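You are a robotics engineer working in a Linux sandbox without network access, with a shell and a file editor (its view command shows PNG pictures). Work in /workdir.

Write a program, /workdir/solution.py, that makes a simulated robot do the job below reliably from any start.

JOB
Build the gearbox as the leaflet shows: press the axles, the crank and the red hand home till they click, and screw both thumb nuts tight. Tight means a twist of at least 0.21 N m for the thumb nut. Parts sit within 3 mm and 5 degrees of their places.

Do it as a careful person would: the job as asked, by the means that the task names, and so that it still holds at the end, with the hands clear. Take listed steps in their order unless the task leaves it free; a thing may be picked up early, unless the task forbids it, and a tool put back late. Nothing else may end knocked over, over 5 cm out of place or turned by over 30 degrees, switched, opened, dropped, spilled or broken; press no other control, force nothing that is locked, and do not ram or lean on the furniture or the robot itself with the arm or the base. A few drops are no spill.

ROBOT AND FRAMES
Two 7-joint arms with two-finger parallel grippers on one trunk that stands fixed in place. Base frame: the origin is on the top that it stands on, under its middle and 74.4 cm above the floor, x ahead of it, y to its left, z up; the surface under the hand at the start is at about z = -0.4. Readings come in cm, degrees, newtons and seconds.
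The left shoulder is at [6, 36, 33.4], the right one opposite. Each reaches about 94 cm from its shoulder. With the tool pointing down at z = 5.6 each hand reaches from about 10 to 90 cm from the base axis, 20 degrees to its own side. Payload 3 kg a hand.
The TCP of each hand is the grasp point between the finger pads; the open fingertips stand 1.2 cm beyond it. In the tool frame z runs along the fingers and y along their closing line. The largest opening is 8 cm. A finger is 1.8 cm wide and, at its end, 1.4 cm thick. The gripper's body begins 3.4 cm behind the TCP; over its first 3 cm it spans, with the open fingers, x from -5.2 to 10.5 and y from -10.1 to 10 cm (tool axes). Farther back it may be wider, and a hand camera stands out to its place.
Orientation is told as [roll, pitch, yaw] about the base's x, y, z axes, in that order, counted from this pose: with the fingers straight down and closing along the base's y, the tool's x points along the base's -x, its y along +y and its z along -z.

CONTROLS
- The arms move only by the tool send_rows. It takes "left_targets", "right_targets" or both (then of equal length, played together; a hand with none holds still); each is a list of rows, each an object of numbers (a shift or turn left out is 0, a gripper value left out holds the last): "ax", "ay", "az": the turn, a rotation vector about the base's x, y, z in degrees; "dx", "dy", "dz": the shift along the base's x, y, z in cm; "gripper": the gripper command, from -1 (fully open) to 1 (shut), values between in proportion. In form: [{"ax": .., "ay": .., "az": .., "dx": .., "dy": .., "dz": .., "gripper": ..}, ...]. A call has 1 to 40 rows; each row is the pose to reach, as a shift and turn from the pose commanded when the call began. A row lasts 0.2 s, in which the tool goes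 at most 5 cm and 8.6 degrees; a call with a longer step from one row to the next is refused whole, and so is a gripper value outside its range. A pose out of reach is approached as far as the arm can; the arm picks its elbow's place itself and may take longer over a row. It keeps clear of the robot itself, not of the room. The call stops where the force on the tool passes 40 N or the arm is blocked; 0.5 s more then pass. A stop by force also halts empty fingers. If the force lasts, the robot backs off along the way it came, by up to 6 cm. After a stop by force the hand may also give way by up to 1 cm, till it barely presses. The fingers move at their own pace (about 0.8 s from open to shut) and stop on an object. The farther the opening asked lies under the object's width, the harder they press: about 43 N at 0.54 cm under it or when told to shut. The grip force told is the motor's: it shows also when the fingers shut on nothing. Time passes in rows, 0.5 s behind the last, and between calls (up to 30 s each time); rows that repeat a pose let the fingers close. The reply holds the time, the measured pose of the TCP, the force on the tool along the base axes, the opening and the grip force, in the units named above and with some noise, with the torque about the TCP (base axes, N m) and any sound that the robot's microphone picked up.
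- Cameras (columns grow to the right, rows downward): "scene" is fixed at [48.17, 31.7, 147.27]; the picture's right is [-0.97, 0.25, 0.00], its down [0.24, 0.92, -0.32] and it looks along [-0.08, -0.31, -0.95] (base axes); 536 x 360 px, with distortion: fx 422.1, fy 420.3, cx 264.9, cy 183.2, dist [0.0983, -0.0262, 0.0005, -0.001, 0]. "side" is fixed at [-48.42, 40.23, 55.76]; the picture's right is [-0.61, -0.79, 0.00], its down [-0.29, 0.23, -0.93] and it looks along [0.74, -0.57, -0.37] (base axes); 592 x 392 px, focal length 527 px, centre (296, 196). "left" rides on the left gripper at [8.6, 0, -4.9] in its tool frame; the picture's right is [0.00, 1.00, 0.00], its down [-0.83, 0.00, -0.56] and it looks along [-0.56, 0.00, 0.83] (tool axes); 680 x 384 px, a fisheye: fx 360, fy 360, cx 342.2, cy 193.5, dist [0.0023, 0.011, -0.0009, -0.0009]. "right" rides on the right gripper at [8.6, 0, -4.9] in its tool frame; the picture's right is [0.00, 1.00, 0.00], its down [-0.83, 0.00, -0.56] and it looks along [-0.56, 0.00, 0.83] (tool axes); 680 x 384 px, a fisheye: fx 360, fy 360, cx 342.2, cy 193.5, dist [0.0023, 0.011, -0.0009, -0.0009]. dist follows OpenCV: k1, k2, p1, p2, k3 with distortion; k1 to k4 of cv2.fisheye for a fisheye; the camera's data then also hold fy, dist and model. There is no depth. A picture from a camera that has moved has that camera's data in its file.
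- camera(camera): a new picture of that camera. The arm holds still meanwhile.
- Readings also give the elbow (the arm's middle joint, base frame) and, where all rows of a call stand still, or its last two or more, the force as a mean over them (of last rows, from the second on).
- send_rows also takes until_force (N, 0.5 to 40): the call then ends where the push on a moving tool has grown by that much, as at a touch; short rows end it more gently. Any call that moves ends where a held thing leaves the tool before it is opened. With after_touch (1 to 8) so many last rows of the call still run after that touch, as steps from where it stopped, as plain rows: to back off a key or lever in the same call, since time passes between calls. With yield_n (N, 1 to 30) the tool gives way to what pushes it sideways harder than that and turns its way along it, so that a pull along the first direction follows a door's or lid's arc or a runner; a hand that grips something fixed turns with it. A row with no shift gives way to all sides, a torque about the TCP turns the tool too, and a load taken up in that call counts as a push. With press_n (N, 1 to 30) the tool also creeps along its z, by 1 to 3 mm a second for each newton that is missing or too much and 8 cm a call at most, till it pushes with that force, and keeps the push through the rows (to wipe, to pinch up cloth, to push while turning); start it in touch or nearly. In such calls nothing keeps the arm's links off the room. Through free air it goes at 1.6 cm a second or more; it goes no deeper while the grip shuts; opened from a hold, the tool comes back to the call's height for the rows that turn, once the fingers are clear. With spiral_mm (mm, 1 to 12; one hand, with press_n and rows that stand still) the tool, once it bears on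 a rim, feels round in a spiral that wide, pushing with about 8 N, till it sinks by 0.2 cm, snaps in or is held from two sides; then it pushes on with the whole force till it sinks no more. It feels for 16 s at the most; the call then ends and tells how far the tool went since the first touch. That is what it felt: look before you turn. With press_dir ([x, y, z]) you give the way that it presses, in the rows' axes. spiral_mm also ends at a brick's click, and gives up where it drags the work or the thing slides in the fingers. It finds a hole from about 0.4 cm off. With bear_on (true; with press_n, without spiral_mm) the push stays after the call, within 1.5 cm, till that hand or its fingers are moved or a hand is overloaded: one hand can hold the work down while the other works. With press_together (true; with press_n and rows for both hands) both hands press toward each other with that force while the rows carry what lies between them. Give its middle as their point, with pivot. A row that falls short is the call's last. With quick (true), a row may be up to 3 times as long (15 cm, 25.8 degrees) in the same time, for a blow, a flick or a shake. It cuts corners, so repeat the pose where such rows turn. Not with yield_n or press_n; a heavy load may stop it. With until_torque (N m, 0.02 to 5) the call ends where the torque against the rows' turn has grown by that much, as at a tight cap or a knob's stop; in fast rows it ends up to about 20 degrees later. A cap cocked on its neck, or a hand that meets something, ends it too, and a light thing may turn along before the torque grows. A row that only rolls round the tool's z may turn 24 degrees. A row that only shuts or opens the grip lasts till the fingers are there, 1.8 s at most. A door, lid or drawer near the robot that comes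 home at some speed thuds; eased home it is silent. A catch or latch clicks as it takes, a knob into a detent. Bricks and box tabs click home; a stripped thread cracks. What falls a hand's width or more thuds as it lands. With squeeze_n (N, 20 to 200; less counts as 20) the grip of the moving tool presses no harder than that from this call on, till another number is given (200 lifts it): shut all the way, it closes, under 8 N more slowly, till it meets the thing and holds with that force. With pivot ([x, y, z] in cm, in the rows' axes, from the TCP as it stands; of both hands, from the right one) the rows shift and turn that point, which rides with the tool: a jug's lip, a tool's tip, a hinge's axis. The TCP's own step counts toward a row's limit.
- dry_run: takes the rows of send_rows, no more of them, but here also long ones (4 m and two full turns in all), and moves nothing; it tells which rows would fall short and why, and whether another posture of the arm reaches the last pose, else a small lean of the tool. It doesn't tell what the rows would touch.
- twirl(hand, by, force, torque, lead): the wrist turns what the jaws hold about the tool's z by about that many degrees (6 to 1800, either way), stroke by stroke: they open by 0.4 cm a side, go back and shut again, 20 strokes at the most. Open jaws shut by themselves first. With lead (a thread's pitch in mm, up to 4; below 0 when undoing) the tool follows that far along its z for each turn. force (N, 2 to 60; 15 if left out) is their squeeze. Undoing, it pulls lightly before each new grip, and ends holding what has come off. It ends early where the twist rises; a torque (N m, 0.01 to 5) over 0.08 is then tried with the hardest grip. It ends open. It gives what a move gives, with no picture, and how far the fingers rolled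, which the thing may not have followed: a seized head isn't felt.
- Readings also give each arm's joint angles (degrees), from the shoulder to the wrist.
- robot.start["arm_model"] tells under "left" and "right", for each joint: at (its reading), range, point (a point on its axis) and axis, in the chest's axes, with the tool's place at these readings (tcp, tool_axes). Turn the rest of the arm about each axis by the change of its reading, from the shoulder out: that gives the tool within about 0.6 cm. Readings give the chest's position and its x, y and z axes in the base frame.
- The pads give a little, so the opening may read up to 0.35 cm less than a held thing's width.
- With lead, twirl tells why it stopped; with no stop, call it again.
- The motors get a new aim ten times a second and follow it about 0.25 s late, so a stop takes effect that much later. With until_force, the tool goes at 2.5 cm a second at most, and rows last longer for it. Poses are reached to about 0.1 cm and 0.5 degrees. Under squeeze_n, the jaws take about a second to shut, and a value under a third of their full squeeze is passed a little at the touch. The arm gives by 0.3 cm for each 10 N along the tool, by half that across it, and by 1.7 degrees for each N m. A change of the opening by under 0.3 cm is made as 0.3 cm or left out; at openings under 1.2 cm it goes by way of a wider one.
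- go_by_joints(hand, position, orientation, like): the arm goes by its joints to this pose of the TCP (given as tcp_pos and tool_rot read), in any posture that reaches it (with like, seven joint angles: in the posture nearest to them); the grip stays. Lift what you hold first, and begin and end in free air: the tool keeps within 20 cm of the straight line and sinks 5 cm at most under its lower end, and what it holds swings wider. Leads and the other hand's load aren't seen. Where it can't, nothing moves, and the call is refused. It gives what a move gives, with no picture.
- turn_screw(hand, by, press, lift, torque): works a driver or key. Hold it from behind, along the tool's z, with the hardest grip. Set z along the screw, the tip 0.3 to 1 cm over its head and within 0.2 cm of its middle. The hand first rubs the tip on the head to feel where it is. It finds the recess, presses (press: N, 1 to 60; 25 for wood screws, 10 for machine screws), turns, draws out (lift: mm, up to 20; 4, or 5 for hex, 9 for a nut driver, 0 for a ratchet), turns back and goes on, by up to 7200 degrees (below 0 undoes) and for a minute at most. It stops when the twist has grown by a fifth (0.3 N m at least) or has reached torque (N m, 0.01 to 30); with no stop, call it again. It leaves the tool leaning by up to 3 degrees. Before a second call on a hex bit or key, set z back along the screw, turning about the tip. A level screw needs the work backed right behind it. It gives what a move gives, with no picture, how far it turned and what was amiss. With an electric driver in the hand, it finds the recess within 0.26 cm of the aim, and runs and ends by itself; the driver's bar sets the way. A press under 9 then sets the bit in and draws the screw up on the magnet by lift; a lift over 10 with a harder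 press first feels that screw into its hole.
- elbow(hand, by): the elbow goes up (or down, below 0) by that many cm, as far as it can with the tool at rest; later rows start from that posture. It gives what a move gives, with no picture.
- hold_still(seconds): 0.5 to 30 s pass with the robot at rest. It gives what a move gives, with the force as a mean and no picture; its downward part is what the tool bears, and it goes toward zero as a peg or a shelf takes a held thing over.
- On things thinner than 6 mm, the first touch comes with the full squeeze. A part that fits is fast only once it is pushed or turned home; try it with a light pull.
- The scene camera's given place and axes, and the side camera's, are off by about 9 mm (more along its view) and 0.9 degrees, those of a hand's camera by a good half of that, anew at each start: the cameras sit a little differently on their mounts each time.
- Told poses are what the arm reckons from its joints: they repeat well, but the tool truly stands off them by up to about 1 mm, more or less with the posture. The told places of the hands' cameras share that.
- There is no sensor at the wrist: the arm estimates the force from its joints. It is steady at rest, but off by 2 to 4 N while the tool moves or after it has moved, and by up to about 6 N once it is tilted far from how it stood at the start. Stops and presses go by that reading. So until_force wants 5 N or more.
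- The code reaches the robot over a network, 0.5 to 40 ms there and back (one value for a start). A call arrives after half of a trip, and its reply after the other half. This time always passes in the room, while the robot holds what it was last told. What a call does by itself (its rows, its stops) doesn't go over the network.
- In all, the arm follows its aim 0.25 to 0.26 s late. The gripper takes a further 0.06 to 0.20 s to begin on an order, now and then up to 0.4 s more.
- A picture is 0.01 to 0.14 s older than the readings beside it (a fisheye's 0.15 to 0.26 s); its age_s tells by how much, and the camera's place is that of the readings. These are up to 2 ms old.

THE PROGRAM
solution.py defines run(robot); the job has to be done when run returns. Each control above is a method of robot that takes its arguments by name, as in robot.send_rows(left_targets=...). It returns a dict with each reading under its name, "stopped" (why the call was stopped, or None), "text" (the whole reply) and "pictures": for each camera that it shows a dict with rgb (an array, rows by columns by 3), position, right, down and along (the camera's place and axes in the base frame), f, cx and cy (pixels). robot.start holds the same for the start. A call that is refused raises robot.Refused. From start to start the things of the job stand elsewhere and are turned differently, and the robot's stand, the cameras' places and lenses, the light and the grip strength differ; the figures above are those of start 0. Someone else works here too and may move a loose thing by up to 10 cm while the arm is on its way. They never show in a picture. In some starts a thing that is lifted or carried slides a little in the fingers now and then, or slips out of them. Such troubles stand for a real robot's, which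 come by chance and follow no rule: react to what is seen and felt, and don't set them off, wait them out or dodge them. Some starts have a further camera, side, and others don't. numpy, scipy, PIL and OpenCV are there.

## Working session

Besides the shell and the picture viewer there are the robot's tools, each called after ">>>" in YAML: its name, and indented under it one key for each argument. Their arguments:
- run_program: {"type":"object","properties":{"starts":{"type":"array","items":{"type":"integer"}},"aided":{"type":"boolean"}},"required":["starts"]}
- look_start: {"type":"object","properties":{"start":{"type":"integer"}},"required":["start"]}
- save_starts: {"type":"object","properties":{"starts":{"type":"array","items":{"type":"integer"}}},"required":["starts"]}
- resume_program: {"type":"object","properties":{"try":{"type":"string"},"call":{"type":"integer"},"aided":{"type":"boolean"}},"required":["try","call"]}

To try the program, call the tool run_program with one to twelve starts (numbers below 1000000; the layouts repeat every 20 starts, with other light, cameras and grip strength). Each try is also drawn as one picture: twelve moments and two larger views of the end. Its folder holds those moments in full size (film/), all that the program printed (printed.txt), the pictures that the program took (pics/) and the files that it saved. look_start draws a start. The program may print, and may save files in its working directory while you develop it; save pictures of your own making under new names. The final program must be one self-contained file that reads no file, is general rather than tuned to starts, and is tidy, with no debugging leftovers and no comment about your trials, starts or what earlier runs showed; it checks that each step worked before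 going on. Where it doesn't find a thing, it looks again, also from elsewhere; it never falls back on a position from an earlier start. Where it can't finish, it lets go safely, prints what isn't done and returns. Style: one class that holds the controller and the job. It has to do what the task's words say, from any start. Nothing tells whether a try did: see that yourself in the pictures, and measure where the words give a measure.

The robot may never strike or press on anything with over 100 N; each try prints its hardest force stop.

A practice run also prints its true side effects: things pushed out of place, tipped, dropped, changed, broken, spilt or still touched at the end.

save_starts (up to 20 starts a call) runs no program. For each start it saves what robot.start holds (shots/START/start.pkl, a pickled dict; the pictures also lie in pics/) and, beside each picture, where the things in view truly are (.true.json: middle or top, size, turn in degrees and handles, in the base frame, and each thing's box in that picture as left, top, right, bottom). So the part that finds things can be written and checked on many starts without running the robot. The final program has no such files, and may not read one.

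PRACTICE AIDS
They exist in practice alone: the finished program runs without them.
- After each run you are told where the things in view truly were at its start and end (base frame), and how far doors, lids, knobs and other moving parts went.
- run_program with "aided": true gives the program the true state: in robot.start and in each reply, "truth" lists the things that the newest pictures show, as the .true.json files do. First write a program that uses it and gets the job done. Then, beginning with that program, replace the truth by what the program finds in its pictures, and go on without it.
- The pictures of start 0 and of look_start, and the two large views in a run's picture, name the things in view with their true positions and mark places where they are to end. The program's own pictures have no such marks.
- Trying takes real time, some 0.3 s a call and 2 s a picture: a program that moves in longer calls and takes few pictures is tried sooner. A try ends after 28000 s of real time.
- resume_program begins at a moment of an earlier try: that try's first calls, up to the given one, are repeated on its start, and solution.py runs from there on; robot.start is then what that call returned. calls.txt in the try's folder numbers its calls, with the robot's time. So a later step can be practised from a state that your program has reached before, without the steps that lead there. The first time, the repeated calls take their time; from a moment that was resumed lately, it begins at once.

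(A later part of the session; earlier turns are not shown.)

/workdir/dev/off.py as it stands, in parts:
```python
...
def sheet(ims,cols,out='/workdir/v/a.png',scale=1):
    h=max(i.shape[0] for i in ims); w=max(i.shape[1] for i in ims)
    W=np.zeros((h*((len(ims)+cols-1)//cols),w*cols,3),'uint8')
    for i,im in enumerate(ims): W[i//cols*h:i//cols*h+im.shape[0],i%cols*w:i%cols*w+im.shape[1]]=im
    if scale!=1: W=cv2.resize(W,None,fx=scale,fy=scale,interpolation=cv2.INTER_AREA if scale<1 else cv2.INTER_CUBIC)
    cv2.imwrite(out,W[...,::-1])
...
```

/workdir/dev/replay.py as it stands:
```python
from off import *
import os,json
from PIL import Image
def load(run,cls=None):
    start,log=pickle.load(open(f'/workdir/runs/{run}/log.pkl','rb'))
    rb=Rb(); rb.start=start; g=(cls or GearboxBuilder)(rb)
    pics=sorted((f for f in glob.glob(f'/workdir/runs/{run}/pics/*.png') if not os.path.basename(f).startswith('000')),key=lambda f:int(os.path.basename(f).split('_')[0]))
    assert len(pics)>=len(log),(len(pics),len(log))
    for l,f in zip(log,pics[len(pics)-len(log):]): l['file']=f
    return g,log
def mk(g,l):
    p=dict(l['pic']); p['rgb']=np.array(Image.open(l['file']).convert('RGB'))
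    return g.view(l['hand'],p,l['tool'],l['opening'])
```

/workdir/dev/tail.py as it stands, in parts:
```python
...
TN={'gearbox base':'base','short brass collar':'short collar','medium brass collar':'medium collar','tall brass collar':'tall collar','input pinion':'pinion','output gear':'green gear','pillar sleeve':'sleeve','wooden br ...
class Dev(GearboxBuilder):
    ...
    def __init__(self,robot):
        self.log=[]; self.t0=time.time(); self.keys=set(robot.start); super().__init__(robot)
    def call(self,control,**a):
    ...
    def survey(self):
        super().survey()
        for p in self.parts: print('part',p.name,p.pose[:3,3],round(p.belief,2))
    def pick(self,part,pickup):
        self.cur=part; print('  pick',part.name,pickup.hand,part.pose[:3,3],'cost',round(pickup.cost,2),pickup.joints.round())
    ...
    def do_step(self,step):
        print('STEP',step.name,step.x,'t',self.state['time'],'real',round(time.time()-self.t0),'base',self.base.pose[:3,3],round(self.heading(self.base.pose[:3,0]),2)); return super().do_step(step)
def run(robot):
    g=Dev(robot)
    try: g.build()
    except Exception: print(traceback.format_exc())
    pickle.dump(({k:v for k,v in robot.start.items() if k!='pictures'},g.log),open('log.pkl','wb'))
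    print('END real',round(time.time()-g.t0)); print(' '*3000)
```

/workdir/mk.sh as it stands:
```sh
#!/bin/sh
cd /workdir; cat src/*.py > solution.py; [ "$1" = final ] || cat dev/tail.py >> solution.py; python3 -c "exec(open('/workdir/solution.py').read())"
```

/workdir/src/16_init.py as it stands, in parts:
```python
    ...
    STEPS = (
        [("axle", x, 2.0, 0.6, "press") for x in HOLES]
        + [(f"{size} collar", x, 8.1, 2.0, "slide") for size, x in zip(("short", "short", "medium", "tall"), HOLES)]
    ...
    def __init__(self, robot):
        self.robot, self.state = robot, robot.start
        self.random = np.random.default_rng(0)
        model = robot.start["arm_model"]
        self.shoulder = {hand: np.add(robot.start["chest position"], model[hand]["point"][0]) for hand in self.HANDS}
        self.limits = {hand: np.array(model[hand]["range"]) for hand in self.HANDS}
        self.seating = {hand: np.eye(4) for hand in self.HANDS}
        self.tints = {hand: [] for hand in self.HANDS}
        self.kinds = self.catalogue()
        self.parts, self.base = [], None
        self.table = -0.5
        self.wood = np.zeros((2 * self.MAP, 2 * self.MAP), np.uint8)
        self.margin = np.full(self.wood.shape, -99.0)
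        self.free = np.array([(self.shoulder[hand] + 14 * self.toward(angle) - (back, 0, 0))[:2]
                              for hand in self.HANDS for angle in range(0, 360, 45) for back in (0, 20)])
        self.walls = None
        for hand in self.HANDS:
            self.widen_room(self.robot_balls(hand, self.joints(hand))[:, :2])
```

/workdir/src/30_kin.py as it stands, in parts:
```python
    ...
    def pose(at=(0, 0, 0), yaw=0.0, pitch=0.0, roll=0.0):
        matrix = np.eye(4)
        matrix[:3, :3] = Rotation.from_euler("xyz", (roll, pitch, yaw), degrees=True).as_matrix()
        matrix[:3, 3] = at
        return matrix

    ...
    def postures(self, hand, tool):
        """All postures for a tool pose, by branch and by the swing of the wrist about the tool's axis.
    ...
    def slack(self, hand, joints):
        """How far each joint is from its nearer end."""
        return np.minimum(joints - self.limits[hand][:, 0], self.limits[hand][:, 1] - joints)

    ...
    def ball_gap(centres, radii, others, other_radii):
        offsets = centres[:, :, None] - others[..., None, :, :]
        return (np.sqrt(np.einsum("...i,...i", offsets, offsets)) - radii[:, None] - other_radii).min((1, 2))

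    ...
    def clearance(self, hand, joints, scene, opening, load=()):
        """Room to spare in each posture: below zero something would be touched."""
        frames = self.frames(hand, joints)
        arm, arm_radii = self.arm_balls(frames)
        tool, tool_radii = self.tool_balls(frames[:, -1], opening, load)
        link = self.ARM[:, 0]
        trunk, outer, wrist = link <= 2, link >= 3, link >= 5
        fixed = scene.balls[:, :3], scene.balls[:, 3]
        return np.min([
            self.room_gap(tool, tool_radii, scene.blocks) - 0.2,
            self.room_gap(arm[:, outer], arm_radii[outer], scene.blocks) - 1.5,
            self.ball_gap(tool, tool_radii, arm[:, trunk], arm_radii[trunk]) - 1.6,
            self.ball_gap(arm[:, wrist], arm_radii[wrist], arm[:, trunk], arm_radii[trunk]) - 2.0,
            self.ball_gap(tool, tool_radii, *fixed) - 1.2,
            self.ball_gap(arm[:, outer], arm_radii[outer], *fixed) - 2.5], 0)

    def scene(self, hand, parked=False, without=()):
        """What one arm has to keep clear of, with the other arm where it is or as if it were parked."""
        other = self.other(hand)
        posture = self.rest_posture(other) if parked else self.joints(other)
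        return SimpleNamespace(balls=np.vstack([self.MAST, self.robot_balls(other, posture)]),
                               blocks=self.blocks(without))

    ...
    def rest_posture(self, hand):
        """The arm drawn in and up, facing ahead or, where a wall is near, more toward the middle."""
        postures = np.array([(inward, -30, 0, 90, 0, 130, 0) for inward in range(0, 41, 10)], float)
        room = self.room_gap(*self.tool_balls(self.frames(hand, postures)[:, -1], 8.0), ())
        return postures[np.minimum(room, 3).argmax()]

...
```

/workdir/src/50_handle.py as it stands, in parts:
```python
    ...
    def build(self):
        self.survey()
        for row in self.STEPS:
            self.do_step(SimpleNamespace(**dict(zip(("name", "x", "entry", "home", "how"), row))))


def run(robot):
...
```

```bash
cd /workdir && grep -n "" runs/014_start0/printed.txt | sed -n '/^[0-9]*:part/,$p' | cut -d: -f2- | cut -c1-330 | head -75; tail -22 runs/014_start0/printed.txt | cut -c1-200
```

```text
part base [ 25.81 -18.61  -0.32] 0.48
part bridge [ 42.28 -17.11  -0.34] 0.9
part holder [32.85 10.78 -0.37] 0.81
part nut [53.42 12.33 -0.33] 0.78
part green gear [ 14.61 -64.97  -0.33] 0.77
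part blue gear [52.88 24.91 -0.33] 0.76
part white gear [ 38.27 -61.41  -0.32] 0.75
part ring [ 59.53 -46.77  -0.31] 0.75
part nut [ 32.06 -45.37  -0.31] 0.75
part crank [36.15 -4.    0.77] 0.73
part short collar [ 46.31 -52.86  -0.3 ] 0.7
part pinion [ 13.88 -24.1   -0.32] 0.7
part red hand [ 35.27 -26.93  -0.32] 0.65
part sleeve [42.63 25.39 -0.32] 0.58
part medium collar [ 22.22 -49.03  -0.3 ] 0.52
part sleeve [ 34.75 -16.25  -0.32] 0.47
part short collar [ 24.22 -38.63  -0.32] 0.45
part tall collar [ 59.62 -45.02  -0.32] 0.44
part axle [36.13  5.76  0.23] 0.81
part axle [33.95  9.1   0.23] 0.81
part axle [31.76 12.45  0.23] 0.81
part axle [29.57 15.8   0.23] 0.81
STEP axle -8.175 t 103.8 real 103 base [ 25.81 -18.61  -0.32] -88.51
  pick axle left [36.13  5.76  0.23] cost 1.38 [ -66.    4.  110.  151.   -7.   30. -175.]
    #85 l send  [ 25.77 -18.66  15.99] [  0.   -0.1 109.8] F [ 0.4  0.6 -1.7] op 8.0 0.1  
    #86 l go_b  [36.17  5.75 15.32] [ -0.1  -0.1 134.9] F [-0.7  0.4 -0.4] op 8.0 0.1  
    #88 look ([34.2, 8.7, 4.0], -147.0, 0, [0.2, 7.7])
    #89 l send  [36.41  5.38 10.81] [ -0.1  -0.1 134.9] F [0.4 0.9 0. ] op 8.0 0.1  
    #91 look ([34.2, 8.7, 4.0], -147.0, 0, [0.2, 7.7])
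    #92 l send  [36.41  5.37 10.86] [ -0.1  -0.1 134.9] F [0.6 1.  0.1] op 2.61 0.1  
    #93 l send  [36.41  5.37 10.86] [  0.4   0.2 135. ] F [0.5 1.  0.4] op 2.61 0.0  
    #94 l send {'until_force': 12} [36.43  5.35  6.46] [ -0.1  -0.1 135. ] F [-0.3  0.2  1.1] op 2.61 0.0  
    #95 l send  [36.44  5.44  6.32] [ -0.1  -0.1 135. ] F [ 0.1 -0.3  0.5] op 2.61 0.1  
    #96 l send {'squeeze_n': 200} [36.44  5.44  6.33] [ -0.1   0.  135. ] F [ 0.1 -0.3  0.6] op 0.78 43.0  
    #98 look ([34.2, 8.7, 4.0], -147.0, 0, [0.2, 7.7])
    #99 l send  [36.32  5.4   9.43] [ -0.1  -0.1 135. ] F [ 0.  -0.3 -0.7] op 0.78 43.0  
    #100 l send  [36.52  5.43 15.38] [  0.3   0.3 135. ] F [ 0.7  0.1 -1. ] op 0.78 43.1  
    #102 look ([34.2, 8.7, 4.0], -147.0, 0, [0.2, 7.7])
  picked at [36.42  5.39  0.25] belief 0.89 held [0.03 0.06 6.07]
    #103 l go_b  [ 25.6  -10.39  10.76] [ -0.1   0.  145. ] F [ 0.3  0.3 -0.3] op 0.78 43.1  
    #105 look ([34.2, 8.7, 4.0], -147.0, 0, [0.2, 7.7])
    #106 l send  [ 25.57 -10.41   8.25] [ -0.1  -0.2 145.5] F [ 0.2 -0.3 -0.2] op 0.78 42.9  
    #107 l send  [ 25.59 -10.37   8.2 ] [ -0.1  -0.1 144.9] F [-0.2  0.  -0.7] op 0.78 43.2  
    #109 look ([34.2, 8.7, 4.0], -147.0, 0, [0.2, 7.7])
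    #110 l send {'until_force': 7} [ 25.61 -10.45   7.08] [ -0.1  -0.2 145.4] F [-0.3  1.9  3.3] op 0.78 43.7  
  foot 1.3028310425971616
    #111 l send {'press_n': 30} [ 25.72 -10.62   6.52] [ -0.1  -0.1 145.4] F [-3.6  6.4 30.3] op 0.78 43.8  {'heard': 'snap'}
  foot 0.7428626808459047
    #112 l send  [ 25.72 -10.59   6.52] [ -0.2  -0.2 145.4] F [-0.7  0.2 -0.3] op 1.99 0.0  
    #113 l send  [ 25.61 -10.39  10.51] [ -0.2  -0.1 145.4] F [ 0.8 -0.3 -2.1] op 1.99 0.1  
    #115 look ([34.2, 8.7, 4.0], -147.0, 0, [0.2, 7.7])
STEP axle -2.725 t 146.2 real 153 base [ 25.8  -18.61  -0.29] -88.52
  pick axle left [31.76 12.45  0.23] cost 1.4 [   7.  -17.   40.  165.   22.   30. -183.]
    #116 l send  [ 25.61 -10.41  10.48] [ -0.2  -0.2 145.4] F [ 0.6 -0.2 -1.9] op 8.0 0.0  
    #117 l go_b  [31.79 12.49 15.38] [  0.   -0.1 149.8] F [ 0.6 -0.6 -0.9] op 8.0 0.1  
    #119 look ([32.0, 12.1, 4.0], -147.0, 0, [0.2, 7.7])
    #120 l send  [31.96 12.04 10.85] [  0.2  -0.1 150.1] F [-1.  -0.9  1.1] op 8.0 0.1  
    #122 look ([32.0, 12.1, 4.0], -147.0, 0, [0.2, 7.7])
    #123 l send  [31.97 12.03 10.88] [  0.2   0.  150.2] F [-1.1 -1.   1.4] op 2.65 0.0  
    #124 l send  [32.12 12.11 10.88] [  0.2   0.  150.2] F [-0.6 -1.   1.3] op 2.65 0.1  
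    #125 l send {'until_force': 12} [32.08 12.13  6.43] [ -0.3  -0.2 149.7] F [-0.6 -0.4 -0.7] op 2.65 0.1  
    #126 l send  [32.04 12.05  6.43] [  0.    0.4 150.2] F [ 0.1  0.9 -0.3] op 2.65 0.1  
    #127 l send {'squeeze_n': 200} [32.04 12.05  6.43] [  0.    0.4 150.2] F [-0.1  0.9 -0.3] op 0.82 42.3  
    #129 look ([32.0, 12.0, 4.0], -147.0, 0, [0.2, 7.7])
    #130 l send  [32.05 12.12  9.53] [ -0.1  -0.1 149.7] F [ 0.6  0.4 -1.9] op 0.82 43.2  
    #131 l send  [32.03 12.09 15.4 ] [  0.1   0.  150.2] F [ 0.4 -0.7 -1.6] op 0.82 42.8  
    #133 look ([32.0, 12.1, 12.9], -147.0, 0, [9.2, 16.7])
  picked at [32.06 12.09  0.28] belief 0.89 held [-0.05 -0.05  6.15]
    #134 l go_b  [31.08 -5.79 15.42] [ 14.5  10.2 153. ] F [-0.7 -0.1 -0.5] op 0.82 43.1  
    #135 l go_b  [ 25.69 -15.89  10.87] [  0.1   0.3 115.8] F [-0.3  1.   0.1] op 0.82 42.9  
    #137 look ([25.6, -15.9, 8.4], 178.0, 0, [4.7, 12.2])
    #138 l send  [ 25.69 -15.94   8.32] [ -0.3   0.6 115.9] F [-1.5 -0.1 -0.3] op 0.82 42.9  
    #139 l send  [ 25.69 -15.94   8.31] [  0.1   0.3 115.3] F [-0.9  0.4 -0.6] op 0.82 43.1  
    #141 look ([25.6, -15.9, 5.9], 178.0, 0, [2.1, 9.6])
    #142 l send {'until_force': 7} [ 25.74 -15.92   7.22] [  0.1   0.3 115.4] F [0.2 0.7 4.3] op 0.82 43.3  
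  File "solution.py", line 1070, in build
    self.do_step(SimpleNamespace(**dict(zip(("name", "x", "entry", "home", "how"), row))))
    ~~~~~~~~~~~~^^^^^^^^^^^^^^^^^^^^^^^^^^^^^^^^^^^^^^^^^^^^^^^^^^^^^^^^^^^^^^^^^^^^^^^^^^
  File "solution.py", line 1111, in do_step
    print('STEP',step.name,step.x,'t',self.state['time'],'real',round(time.time()-self.t0),'base',self.base.pose[:3,3],round(self.heading(self.base.pose[:3,0]),2)); return super().do_step(step)
                                                                                                                                                                            ~~~~~~~~~~~~~~~^^^^^^
  File "solution.py", line 1060, in do_step
    return self.install(*plan, step)
           ~~~~~~~~~~~~^^^^^^^^^^^^^
  File "solution.py", line 1012, in install
    held = self.pick(part, pickup)
  File "solution.py", line 1109, in pick
    held=super().pick(part,pickup); print('  picked at',part.pose[:3,3],'belief',round(part.belief,2),'held',held[:3,3]); return held
  File "solution.py", line 971, in pick
    self.go_to(pickup)
    ~~~~~~~~~~^^^^^^^^
  File "solution.py", line 965, in go_to
    raise self.Setback("the arm did not get there")
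<run_path>.GearboxBuilder.Setback: the arm did not get there

END real 303
                                                                                                                                                                                                        
```

View /workdir/runs/014_start0/film.png

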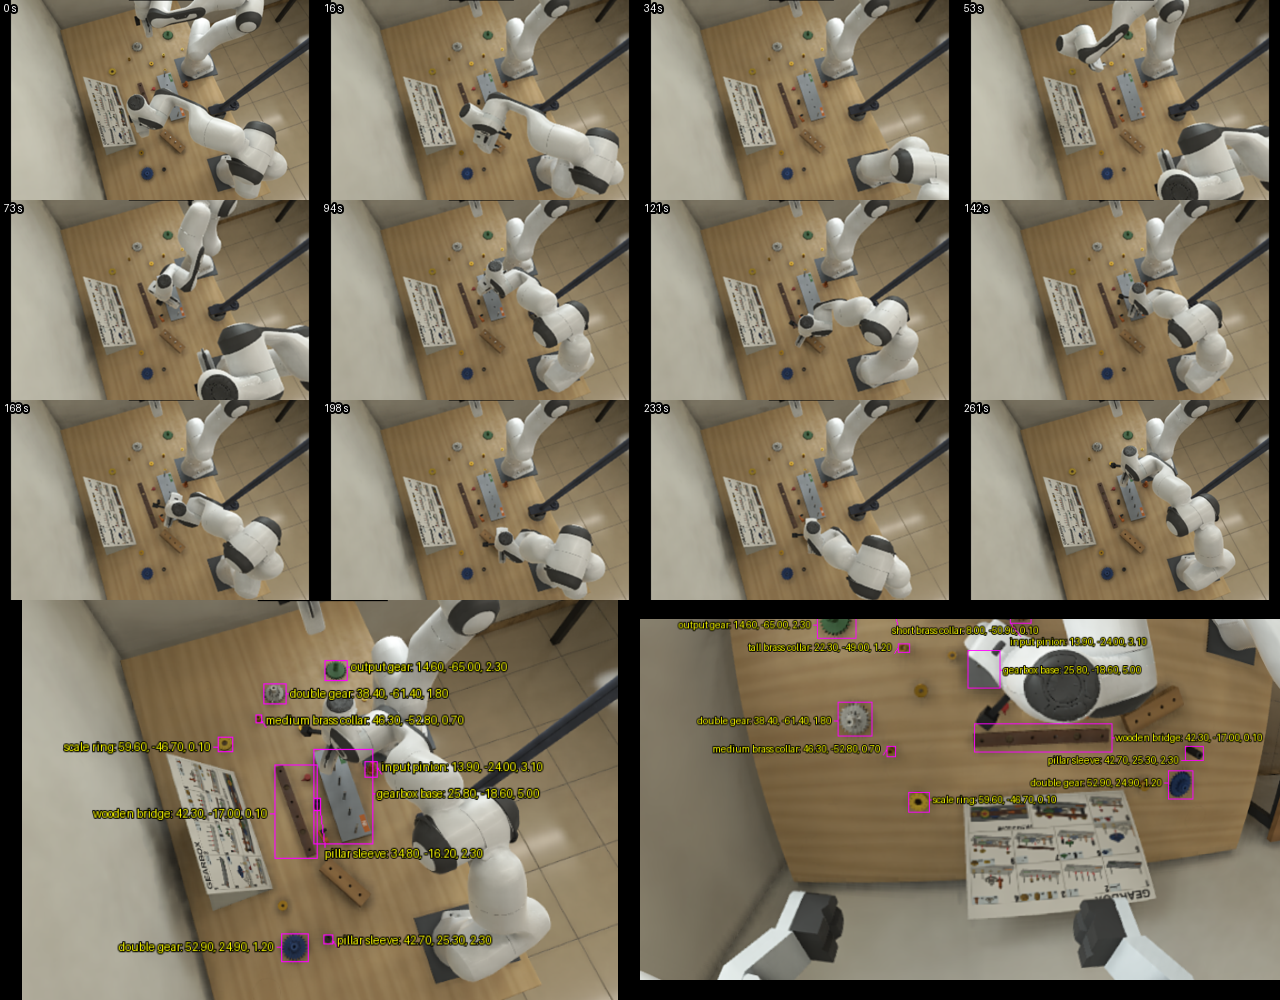

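```bash
cd /workdir && grep -E "STEP|foot|press_n|until_force': 7|pick|REFU|Setback" runs/014_start0/printed.txt | cut -c1-230 | head -40; tail -30 runs/014_start0/printed.txt | grep "#" | cut -c1-200; cat > dev/seq.py <<'E'
from replay import *
run=sys.argv[1]; ns=[int(x) for x in sys.argv[2].split(',')]
g,log=load(run); ims=[]
x0,x1=(170,510) if len(sys.argv)<4 else (0,680)
for l in log:
    if l['n'] in ns or (len(ns)==2 and ns[0]<=l['n']<=ns[1]):
        im=np.array(Image.open(l['file']).convert('RGB'))[::-1,::-1][:,x0:x1].copy()
        im=np.clip(im*(110/max(im.mean(),20)),0,255).astype('uint8')
        cv2.putText(im,f"{l['n']} {l['cur']}",(2,378),0,.45,(255,255,255)); ims.append(im)
sheet(ims,4 if x0 else 2)
E
python3 dev/seq.py 014_start0 119,122,129,133,137,141,147,109
```

```text
STEP axle -8.175 t 103.8 real 103 base [ 25.81 -18.61  -0.32] -88.51
  pick axle left [36.13  5.76  0.23] cost 1.38 [ -66.    4.  110.  151.   -7.   30. -175.]
  picked at [36.42  5.39  0.25] belief 0.89 held [0.03 0.06 6.07]
    #110 l send {'until_force': 7} [ 25.61 -10.45   7.08] [ -0.1  -0.2 145.4] F [-0.3  1.9  3.3] op 0.78 43.7  
  foot 1.3028310425971616
    #111 l send {'press_n': 30} [ 25.72 -10.62   6.52] [ -0.1  -0.1 145.4] F [-3.6  6.4 30.3] op 0.78 43.8  {'heard': 'snap'}
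  foot 0.7428626808459047
STEP axle -2.725 t 146.2 real 153 base [ 25.8  -18.61  -0.29] -88.52
  pick axle left [31.76 12.45  0.23] cost 1.4 [   7.  -17.   40.  165.   22.   30. -183.]
  picked at [32.06 12.09  0.28] belief 0.89 held [-0.05 -0.05  6.15]
    #142 l send {'until_force': 7} [ 25.74 -15.92   7.22] [  0.1   0.3 115.4] F [0.2 0.7 4.3] op 0.82 43.3  
  foot 1.3568253181344065
    #143 l send {'press_n': 30} [ 25.83 -16.21   6.62] [  0.    0.5 115.5] F [-2.5  5.2 30.5] op 0.82 42.6  {'heard': 'snap'}
  foot 0.7568886165906425
STEP axle 2.725 t 183.1 real 200 base [ 25.82 -18.62  -0.29] -88.54
  pick axle left [29.57 15.8   0.23] cost 1.57 [  17.  -23.   30.  171.   22.   30. -169.]
  picked at [29.84 15.44  0.26] belief 0.95 held [ 0.02 -0.05  6.15]
    #174 l send {'until_force': 7} [ 25.88 -21.36   7.67] [  0.1   0.1 175.6] F [-0.7 -0.4 -0.2] op 0.78 43.5 stopped in row 9 (left hand): the force on the tool changed by as much as was asked; the commanded pose now lies on the 
  foot 1.804032152145739
    #175 l send {'press_n': 30} [ 25.9  -21.58   6.62] [ -0.1   0.2 175.6] F [-2.8 10.  29.4] op 0.78 43.0  {'heard': 'snap'}
  foot 0.7542639271549216
STEP axle 8.175 t 219.9 real 250 base [ 25.8  -18.64  -0.29] -88.53
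  pick axle left [33.95  9.1   0.23] cost 1.71 [ -18.  -16.   67.  157.   28.   32. -171.]
  picked at [34.24  8.77  0.25] belief 0.95 held [-0.11  0.    6.16]
    #205 l send {'until_force': 7} [ 26.09 -26.88   7.21] [ -0.3  -0.1 145. ] F [-0.1  0.9  3.2] op 0.78 43.2  
  foot 1.3332849726840301
    #206 l send {'press_n': 30} [ 26.24 -27.12   6.57] [  0.    0.  144.9] F [-1.2  7.2 30. ] op 0.78 43.0  {'heard': 'snap'}
  foot 0.6930098100984736
STEP short collar -8.175 t 258.0 real 300 base [ 25.82 -18.61  -0.28] -88.52
  pick short collar left [ 24.22 -38.63  -0.32] cost 1.54 [ 76.  57.   0.  65.  -0.  59. -59.]
    #213 REFUSED go_by_joints it found no way there; nothing moved
    print('STEP',step.name,step.x,'t',self.state['time'],'real',round(time.time()-self.t0),'base',self.base.pose[:3,3],round(self.heading(self.base.pose[:3,0]),2)); return super().do_step(step)
    held = self.pick(part, pickup)
  File "solution.py", line 1109, in pick
    held=super().pick(part,pickup); print('  picked at',part.pose[:3,3],'belief',round(part.belief,2),'held',held[:3,3]); return held
  File "solution.py", line 971, in pick
    self.go_to(pickup)
    raise self.Setback("the arm did not get there")
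<run_path>.GearboxBuilder.Setback: the arm did not get there
    #211 l send  [ 26.13 -26.82  10.26] [ -0.1  -0.2 144.9] F [-0.1  0.7 -1.1] op 8.0 0.1  
    #212 l go_b  [ 26.17 -26.75  17.23] [  0.   -0.2 145. ] F [-0.1  0.  -1.5] op 8.0 0.1  
    #213 REFUSED go_by_joints it found no way there; nothing moved
```

View /workdir/v/a.png

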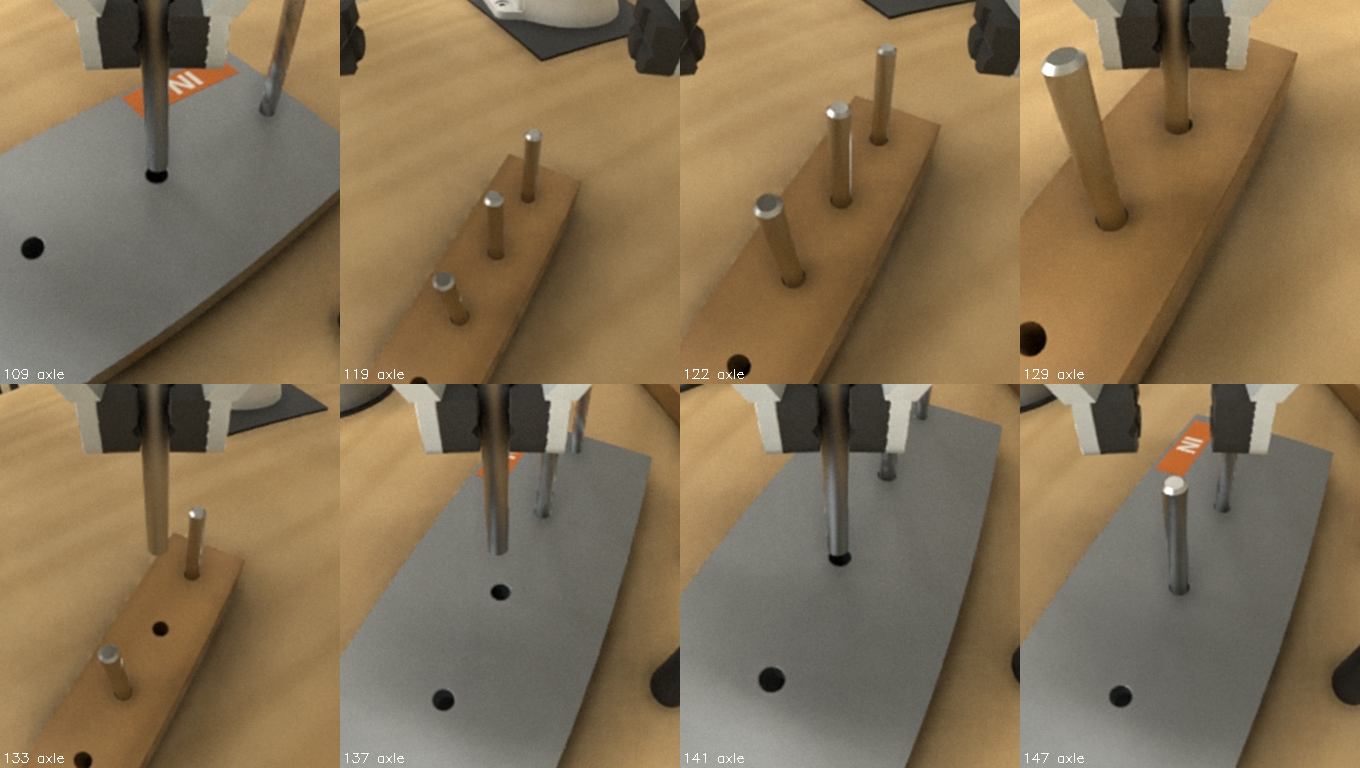

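```bash
cd /workdir && head -c 600 runs/014_start0/calls.txt; echo; tail -4 runs/014_start0/calls.txt | cut -c1-200; python3 - <<'E'
def sub(f,a,b):
    s=open(f).read(); assert a in s,(f,a); open(f,'w').write(s.replace(a,b))
sub('src/50_handle.py','''        self.survey()
        for row in self.STEPS:
            self.do_step(SimpleNamespace(**dict(zip(("name", "x", "entry", "home", "how"), row))))
''','''        self.survey()
        while self.steps:
            self.do_step(self.steps[0])
            self.steps.pop(0)
''')
sub('src/16_init.py','        self.parts, self.base = [], None\n','''        self.parts, self.base = [], None
        self.steps = [SimpleNamespace(name=name, x=x, entry=entry, home=home, how=how)
                      for name, x, entry, home, how in self.STEPS]
''')
sub('src/16_init.py','("axle", x, 2.0, 0.6, "press")','("axle", x, 2.0, 0.8, "press")')
sub('src/30_kin.py','self.ball_gap(tool, tool_radii, *fixed) - 1.2','self.ball_gap(tool, tool_radii, *fixed) - 2.5')
sub('src/30_kin.py','self.ball_gap(arm[:, outer], arm_radii[outer], *fixed) - 2.5','self.ball_gap(arm[:, outer], arm_radii[outer], *fixed) - 5')
sub('dev/tail.py','''        super().survey()
        for p in self.parts: print''','''        if self.state['time']>1:
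            run,n=open('/workdir/dev/resume.txt').read().split()
            st=pickle.loads(pickle.load(open(f'/workdir/runs/{run}/states.pkl','rb'))[int(n)]); k=st.pop('left'); vars(self).update(st); self.n=int(n); self.steps=self.steps[-k:]
            for p in self.parts: p.kind=self.kinds[p.name]
            exec(open('/workdir/dev/patch.py').read()); return
        super().survey()
        for p in self.parts: print''')
sub('dev/tail.py',"self.keys=set(robot.start); super().__init__(robot)","self.keys=set(robot.start)-{'heard'}; self.states={}\n        if 'arm_model' not in robot.start: robot.start['arm_model']=pickle.load(open('/workdir/runs/%s/log.pkl'%open('/workdir/dev/resume.txt').read().split()[0],'rb'))[0]['arm_model']\n        if 'time' not in robot.start: robot.start.update(robot.hold_still(seconds=.5))\n        super().__init__(robot)")
sub('dev/tail.py',"        print('STEP',","        self.states[self.n]=pickle.dumps(dict({k:getattr(self,k) for k in 'parts base seating table wood margin free walls tints'.split()},left=len(self.steps)))\n        print('STEP',self.n,")
sub('dev/tail.py',"    print('END","    pickle.dump(g.states,open('states.pkl','wb'))\n    print('END")
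sub('dev/tail.py',"        super().survey()\n        for p in self.parts: print","        super().survey()\n        if self.robot.start.get('truth'): exec(open('/workdir/dev/aid.py').read())\n        for p in self.parts: print")
E
cat > dev/aid.py <<'E'
T={(t['name'],round(t['centre'][0]),round(t['centre'][1])):t for l in self.log for t in l['truth'] or [] if 'collar' in t['name']}
self.parts[:]=[p for p in self.parts if 'collar' not in p.name]
for t in T.values(): self.parts.append(SimpleNamespace(name=TN[t['name']],kind=self.kinds[TN[t['name']]],seat=None,belief=1,pose=self.pose((*t['centre'][:2],self.table))))
E
touch dev/patch.py; ./mk.sh
```

```text
1 1.2 s hold_still
2 1.3 s camera
3 2.5 s hold_still
4 2.5 s camera
5 5.0 s go_by_joints
6 6.2 s hold_still
7 6.2 s camera
8 8.8 s go_by_joints
9 10.1 s hold_still
10 10.1 s camera
11 12.8 s go_by_joints
12 14.0 s hold_still
13 14.1 s camera
14 15.7 s go_by_joints
15 16.9 s hold_still
16 16.9 s camera
17 18.6 s go_by_joints
18 19.8 s hold_still
19 19.8 s camera
20 21.8 s go_by_joints
21 23.0 s hold_still
22 23.0 s camera
23 24.6 s go_by_joints
24 25.8 s hold_still
25 25.9 s camera
26 28.5 s go_by_joints
27 29.7 s hold_still
28 29.7 s camera
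29 31.3 s go_by_joints
30 32.5 s hold_still
31 32.6 s
209 258.0 s hold_still
210 258.0 s camera
211 259.7 s send_rows
212 260.7 s go_by_joints
```

>>> run_program:
  starts: [4,10]
  aided: true

```text
start 4: the program ran to its end; ended at 94 s after 75 calls; force stops 0; side effects: none; picture: runs/015_start4/film.png
truly, at the start (base frame, cm): gearbox base middle [29.8, 17.0, 4.4], turned 77.0 degrees; short brass collar middle [20.5, -31.4, -0.5], turned -161.0 degrees; short brass collar middle [48.2, -7.8, -0.5], turned -118.0 degrees; medium brass collar middle [33.2, -29.4, 0.1], turned 142.0 degrees; tall brass collar middle [32.5, -7.6, 0.6], turned -2.0 degrees; input pinion middle [50.5, 16.6, 2.5], turned 115.0 degrees; double gear middle [22.4, -8.2, 1.2], turned 47.0 degrees; double gear middle [28.0, 48.8, 0.6], turned 65.0 degrees; output gear middle [11.7, -23.5, 1.7], turned -120.0 degrees; pillar sleeve middle [54.3, 55.3, 1.7], turned -96.0 degrees; pillar sleeve middle [36.9, -16.3, 1.7], turned -117.0 degrees; wooden bridge middle [42.1, 13.3, -0.5], turned -96.0 degrees; scale ring middle [44.7, -22.2, -0.5], turned -10.0 degrees; steel axle middle [40.1, 49.7, 3.4], turned 168.0 degrees; steel axle middle [39.3, 45.8, 3.4], turned 168.0 degrees; steel axle middle [38.5, 41.8, 3.4], turned 168.0 degrees
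truly, at the end (base frame, cm): gearbox base middle [29.8, 17.0, 4.4], turned 77.0 degrees; short brass collar middle [20.5, -31.4, -0.5], turned -161.0 degrees; short brass collar middle [48.2, -7.8, -0.5], turned -118.0 degrees; medium brass collar middle [33.2, -29.4, 0.1], turned 142.0 degrees; tall brass collar middle [32.5, -7.6, 0.6], turned -2.0 degrees; input pinion middle [50.5, 16.6, 2.5], turned 115.0 degrees; double gear middle [22.4, -8.2, 1.2], turned 47.0 degrees; double gear middle [28.0, 48.8, 0.6], turned 65.0 degrees; output gear middle [11.7, -23.5, 1.7], turned -120.0 degrees; pillar sleeve middle [54.3, 55.3, 1.7], turned -96.0 degrees; pillar sleeve middle [36.9, -16.3, 1.7], turned -117.0 degrees; wooden bridge middle [42.1, 13.3, -0.5], turned -96.0 degrees; scale ring middle [44.7, -22.2, -0.5], turned -10.0 degrees; steel axle middle [40.1, 49.7, 3.4], turned 168.0 degrees; steel axle middle [39.3, 45.8, 3.4], turned 168.0 degrees; steel axle middle [38.5, 41.8, 3.4], turned 168.0 degrees

start 10: the program ran to its end; ended at 173 s after 128 calls; force stops 0; side effects: gb axle1 is still touched; picture: runs/015_start10/film.png
truly, at the start (base frame, cm): gearbox base middle [31.2, 8.5, 4.6], turned -80.0 degrees; short brass collar middle [32.6, -13.4, -0.3], turned -131.0 degrees; short brass collar middle [17.5, 20.5, -0.3], turned 146.0 degrees; medium brass collar middle [58.5, -25.0, 0.3], turned 107.0 degrees; tall brass collar middle [20.3, 2.8, 0.8], turned 133.0 degrees; input pinion middle [45.9, 26.4, 2.7], turned -102.0 degrees; double gear middle [9.4, 8.7, 1.4], turned -10.0 degrees; double gear middle [42.6, 39.4, 0.8], turned -84.0 degrees; output gear middle [40.4, -36.9, 1.9], turned -12.0 degrees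; pillar sleeve middle [53.1, 19.2, 1.9], turned -18.0 degrees; pillar sleeve middle [48.3, -6.8, 1.9], turned 48.0 degrees; wooden bridge middle [41.5, 9.7, -0.3], turned -85.0 degrees; scale ring middle [47.4, -15.6, -0.3], turned -177.0 degrees; steel axle middle [26.3, 47.2, 3.6], turned -161.0 degrees; steel axle middle [27.6, 43.4, 3.6], turned -161.0 degrees; steel axle middle [29.0, 39.6, 3.6], turned -161.0 degrees
truly, at the end (base frame, cm): gearbox base middle [31.2, 8.5, 4.6], turned -80.0 degrees; short brass collar middle [32.6, -13.4, -0.3], turned -131.0 degrees; short brass collar middle [17.5, 20.5, -0.3], turned 146.0 degrees; medium brass collar middle [58.5, -25.0, 0.3], turned 107.0 degrees; tall brass collar middle [20.3, 2.8, 0.8], turned 133.0 degrees; input pinion middle [45.9, 26.4, 2.7], turned -102.0 degrees; double gear middle [9.4, 8.7, 1.4], turned -10.0 degrees; double gear middle [42.6, 39.4, 0.8], turned -84.0 degrees; output gear middle [40.4, -36.9, 1.9], turned -12.0 degrees; pillar sleeve middle [53.1, 19.2, 1.9], turned -18.0 degrees; pillar sleeve middle [48.3, -6.8, 1.9], turned 48.0 degrees; wooden bridge middle [41.5, 9.7, -0.3], turned -85.0 degrees; scale ring middle [47.4, -15.6, -0.3], turned -177.0 degrees; steel axle middle [26.3, 47.2, 3.6], turned -161.0 degrees; steel axle middle [27.6, 43.3, 12.5], turned -161.0 degrees; steel axle middle [29.0, 39.6, 3.6], turned -161.0 degrees
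```

```bash
cd /workdir; for r in runs/015*; do echo $r; grep -E "STEP|foot|press_n|  pick |REFU|Setback:|Error|END|twir" $r/printed.txt | cut -c1-200 | tail -60; done
```

```text
runs/015_start10
STEP 75 axle -8.175 t 95.6 real 100 base [31.26  8.54 -0.74] -80.05
  pick axle right [30.51 35.6  -0.19] cost 1.7 [ 40.  64.  53.  67. -49.  71.  31.]
  foot 1.3805259986674292
    #104 r send {'press_n': 30} [30.05 16.93  6.18] [-0.2 -0.6 60. ] F [-2.6 -2.3 29.6] op 0.8 31.8  {'heard': 'snap'}
  foot 0.7102987441270772
STEP 108 axle -2.725 t 142.7 real 155 base [31.26  8.53 -0.71] -80.11
  pick axle left [27.81 43.13 -0.19] cost 4.3 [  61.  -15.  -69.  157.  152.  -31. -103.]
    #128 REFUSED go_by_joints it found no way there; nothing moved
    print('STEP',self.n,step.name,step.x,'t',self.state['time'],'real',round(time.time()-self.t0),'base',self.base.pose[:3,3],round(self.heading(self.base.pose[:3,0]),2)); return super().do_step(step)
<run_path>.GearboxBuilder.Setback: the arm did not get there
END real 189
runs/015_start4
<run_path>.GearboxBuilder.Setback: not found: ['medium collar']
END real 97
```

>>> run_program:
  starts: [0]
  aided: true

```text
start 0: the program ran to its end; ended at 165 s after 135 calls; force stops 0; side effects: gb axle3 is still touched; picture: runs/016_start0/film.png
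truly, at the start (base frame, cm): gearbox base middle [25.8, -18.6, 5.0], turned -89.0 degrees; short brass collar middle [8.0, -50.9, 0.1], turned 122.0 degrees; short brass collar middle [24.2, -38.6, 0.1], turned -50.0 degrees; medium brass collar middle [46.3, -52.8, 0.7], turned 154.0 degrees; tall brass collar middle [22.3, -49.0, 1.2], turned 32.0 degrees; input pinion middle [13.9, -24.0, 3.1], turned -5.0 degrees; double gear middle [38.4, -61.4, 1.8], turned -18.0 degrees; double gear middle [52.9, 24.9, 1.2], turned -179.0 degrees; output gear middle [14.6, -65.0, 2.3], turned 40.0 degrees; pillar sleeve middle [42.7, 25.3, 2.3], turned -112.0 degrees; pillar sleeve middle [34.8, -16.2, 2.3], turned 81.0 degrees; wooden bridge middle [42.3, -17.0, 0.1], turned -85.0 degrees; scale ring middle [59.6, -46.7, 0.1], turned -3.0 degrees; steel axle middle [29.8, 15.4, 4.0], turned -147.0 degrees; steel axle middle [32.0, 12.1, 4.0], turned -147.0 degrees; steel axle middle [34.2, 8.7, 4.0], turned -147.0 degrees
truly, at the end (base frame, cm): gearbox base middle [25.8, -18.6, 5.0], turned -89.0 degrees; short brass collar middle [8.0, -50.9, 0.1], turned 122.0 degrees; short brass collar middle [24.2, -38.6, 0.1], turned -50.0 degrees; medium brass collar middle [46.3, -52.8, 0.7], turned 154.0 degrees; tall brass collar middle [22.3, -49.0, 1.2], turned 32.0 degrees; input pinion middle [13.9, -24.0, 3.1], turned -5.0 degrees; double gear middle [38.4, -61.4, 1.8], turned -18.0 degrees; double gear middle [52.9, 24.9, 1.2], turned -179.0 degrees; output gear middle [14.6, -65.0, 2.3], turned 40.0 degrees; pillar sleeve middle [42.7, 25.3, 2.3], turned -112.0 degrees; pillar sleeve middle [34.8, -16.2, 2.3], turned 81.0 degrees; wooden bridge middle [42.3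, -17.0, 0.1], turned -85.0 degrees; scale ring middle [59.6, -46.7, 0.1], turned -3.0 degrees; steel axle middle [29.8, 15.4, 4.0], turned -147.0 degrees; steel axle middle [25.6, -10.5, 4.2], turned 178.0 degrees; steel axle middle [34.2, 8.7, 4.0], turned -147.0 degrees
```

```bash
cd /workdir && cat > dev/sum.sh <<'E'
#!/bin/sh
for r in "$@"; do echo $r; grep -E "^STEP|foot|press_n|  pick |REFU|Setback:|Error|END|twir|heard" $r/printed.txt | cut -c1-220; done
E
chmod +x dev/sum.sh; dev/sum.sh runs/016_start0 | tail -n +22
```

```text
(no output)
```

```bash
cd /workdir && dev/sum.sh runs/016_start0; grep -B4 REFUSED runs/016_start0/printed.txt runs/015_start10/printed.txt | cut -c1-200; grep -h REFUSED runs/*/printed.txt | cut -c1-200 | sort | uniq -c | sort -rn | head; cat dev/geo.py | head -30
```

```text
runs/016_start0
STEP 84 axle -8.175 t 103.9 real 100 base [ 25.81 -18.61  -0.32] -88.5
  pick axle left [31.76 12.48  0.25] cost 1.38 [   7.  -17.   40.  165.   22.   30. -183.]
  foot 1.3789165600242885
    #112 l send {'press_n': 30} [ 25.65 -10.6    6.62] [ -0.1   0.  115.4] F [-1.8  5.2 29.2] op 0.82 42.9  {'heard': 'snap'}
  foot 0.7786443484499737
STEP 116 axle -2.725 t 142.9 real 145 base [ 25.79 -18.6   -0.32] -88.57
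  pick axle left [36.13  5.78  0.25] cost 1.39 [ -67.    4.  111.  151.   -7.   30. -175.]
    #135 REFUSED go_by_joints it found no way there; nothing moved
<run_path>.GearboxBuilder.Setback: the arm did not get there
END real 170
runs/016_start0/printed.txt-    #131 l send  [36.43  5.34  9.41] [  0.   0. 135.] F [ 0.8  0.4 -0.9] op 0.78 42.7  
runs/016_start0/printed.txt-    #132 l send  [36.38  5.33 15.45] [  0.   0. 135.] F [-0.2  0.3 -1.6] op 0.78 43.0  
runs/016_start0/printed.txt-    #134 look ([34.2, 8.7, 4.0], -147.0, 0, [0.2, 7.7])
runs/016_start0/printed.txt-  picked at [36.43  5.38  0.28] belief 0.88 held [-0.02 -0.02  6.1 ]
runs/016_start0/printed.txt:    #135 REFUSED go_by_joints it found no way there; nothing moved
--
runs/015_start10/printed.txt-    #124 l send  [27.57 43.37  8.97] [-0.2  0.  60.1] F [ 1.4  3.  -0.1] op 0.8 31.8  
runs/015_start10/printed.txt-    #125 l send  [27.57 43.35 14.88] [ 0.2  0.3 60.1] F [ 0.4  0.6 -2.2] op 0.8 31.7  
runs/015_start10/printed.txt-    #127 look ([27.6, 43.3, 12.5], -161.0, 1, [8.7, 16.2])
runs/015_start10/printed.txt-  picked at [27.6  43.37 -0.22] belief 0.91 held [ 0.01 -0.    6.19]
runs/015_start10/printed.txt:    #128 REFUSED go_by_joints it found no way there; nothing moved
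      1     #213 REFUSED go_by_joints it found no way there; nothing moved
      1     #135 REFUSED go_by_joints it found no way there; nothing moved
      1     #128 REFUSED go_by_joints it found no way there; nothing moved
import numpy as np, cv2, json, pickle
from PIL import Image
def Rc(p): return np.array([p['right'],p['down'],p['along']],float)
def K(p): return np.array([[p['f'],0,p['cx']],[0,p.get('fy',p['f']),p['cy']],[0,0,1.]])
def rays(p,uv):
    uv=np.asarray(uv,float).reshape(-1,1,2)
    if p.get('model')=='fisheye': n=cv2.fisheye.undistortPoints(uv,K(p),np.array(p['dist'],float))
    else: n=cv2.undistortPoints(uv,K(p),np.array(p.get('dist',[0,0,0,0,0]),float))
    n=np.c_[n.reshape(-1,2),np.ones(len(n))]@Rc(p)
    return n/np.linalg.norm(n,axis=1,keepdims=True)
def proj(p,P):
    q=(np.asarray(P,float).reshape(-1,3)-np.array(p['position']))@Rc(p).T
    if p.get('model')=='fisheye':
        r=np.hypot(q[:,0],q[:,1]); th=np.arctan2(r,q[:,2]); k=p['dist']; t2=th*th
        s=th*(1+t2*(k[0]+t2*(k[1]+t2*(k[2]+t2*k[3]))))/np.maximum(r,1e-9)
        return np.c_[p['f']*q[:,0]*s+p['cx'],p['fy']*q[:,1]*s+p['cy']]
    return cv2.projectPoints(q,np.zeros(3),np.zeros(3),K(p),np.array(p.get('dist',[0,0,0,0,0]),float))[0].reshape(-1,2)
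def tri(obs):
    A=np.zeros((3,3));b=np.zeros(3)
    for p,uv in obs:
        d=rays(p,uv)[0]; M=np.eye(3)-np.outer(d,d); A+=M; b+=M@np.array(p['position'])
    return np.linalg.solve(A,b)
def onz(p,uv,z):
    d=rays(p,uv); o=np.array(p['position']); return o+d*((z-o[2])/d[:,2])[:,None]
def load(path):
    p=json.load(open(path[:-4]+'.json')); p['rgb']=np.array(Image.open(path).convert('RGB')); 
    for k in ('position','right','down','along'): p[k]=np.array(p[k])
    return p
```

```bash
cd /workdir && cat >> dev/replay.py <<'E'
def state(run,n=None):
    g,log=load(run); S=pickle.load(open(f'/workdir/runs/{run}/states.pkl','rb')); n=n or min(S)
    st=pickle.loads(S[n]); k=st.pop('left'); vars(g).update(st); g.steps=g.steps[-k:]
    for p in g.parts: p.kind=g.kinds[p.name]
    g.state=dict(g.state)
    for h in g.HANDS: g.state[h+'_joint angles']=g.rest_posture(h)
    return g,log
E
cat > /tmp/a.py <<'E'
import sys; sys.path.insert(0,'/workdir/dev')
from replay import *
g,log=state('016_start0')
for at in [(31.76,12.48),(36.13,5.78)]:
  for z in (6.4,15.4):
    T=g.pose((*at,z),150)@g.DOWN
    J,sw=g.postures('left',T)
    for j,s in zip(J,sw):
        if abs(s)<1 and np.isfinite(j).all(): print(at,z,j.round(),g.slack('left',j).min().round(),g.clearance('left',j,g.scene('left',True),2.6))
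E
python3 /tmp/a.py
```

```text
(31.76, 12.48) 6.4 [  42.    7.   -0.  164.    0.    9. -168.] 10.0 [0.681]
(31.76, 12.48) 6.4 [-138.   -7. -180.  164.    0.    9. -168.] -16.0 [0.681]
(31.76, 12.48) 6.4 [-138.  160.    0.  164.  180.  144. -168.] -61.0 [-5.482]
(31.76, 12.48) 6.4 [  42. -160. -180.  164.  180.  144. -168.] -61.0 [-5.482]
(31.76, 12.48) 15.4 [-138.   13.  180.  165.   -0.   28. -168.] -16.0 [6.504]
(31.76, 12.48) 15.4 [  42.  -13.   -0.  165.   -0.   28. -168.] 9.0 [6.504]
(31.76, 12.48) 15.4 [-138.  178.    0.  165. -180.  164. -168.] -79.0 [-4.797]
(31.76, 12.48) 15.4 [  42. -178. -180.  165. -180.  164. -168.] -79.0 [-4.797]
(36.13, 5.78) 6.4 [  45.   14.   -0.  150.    0.   15. -165.] 24.0 [0.682]
(36.13, 5.78) 6.4 [-135.  -14. -180.  150.    0.   15. -165.] -16.0 [0.682]
(36.13, 5.78) 6.4 [-135.  173.   -0.  150.  180.  144. -165.] -74.0 [-5.327]
(36.13, 5.78) 6.4 [  45. -173.  180.  150.  180.  144. -165.] -74.0 [-5.327]
(36.13, 5.78) 15.4 [-135.    1. -180.  151.   -0.   30. -165.] -16.0 [6.504]
(36.13, 5.78) 15.4 [  45.   -1.    0.  151.   -0.   30. -165.] 23.0 [6.504]
(36.13, 5.78) 15.4 [  45.  172. -180.  151.  180.  159. -165.] -73.0 [-3.212]
(36.13, 5.78) 15.4 [-135. -172.    0.  151.  180.  159. -165.] -73.0 [-3.212]
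```

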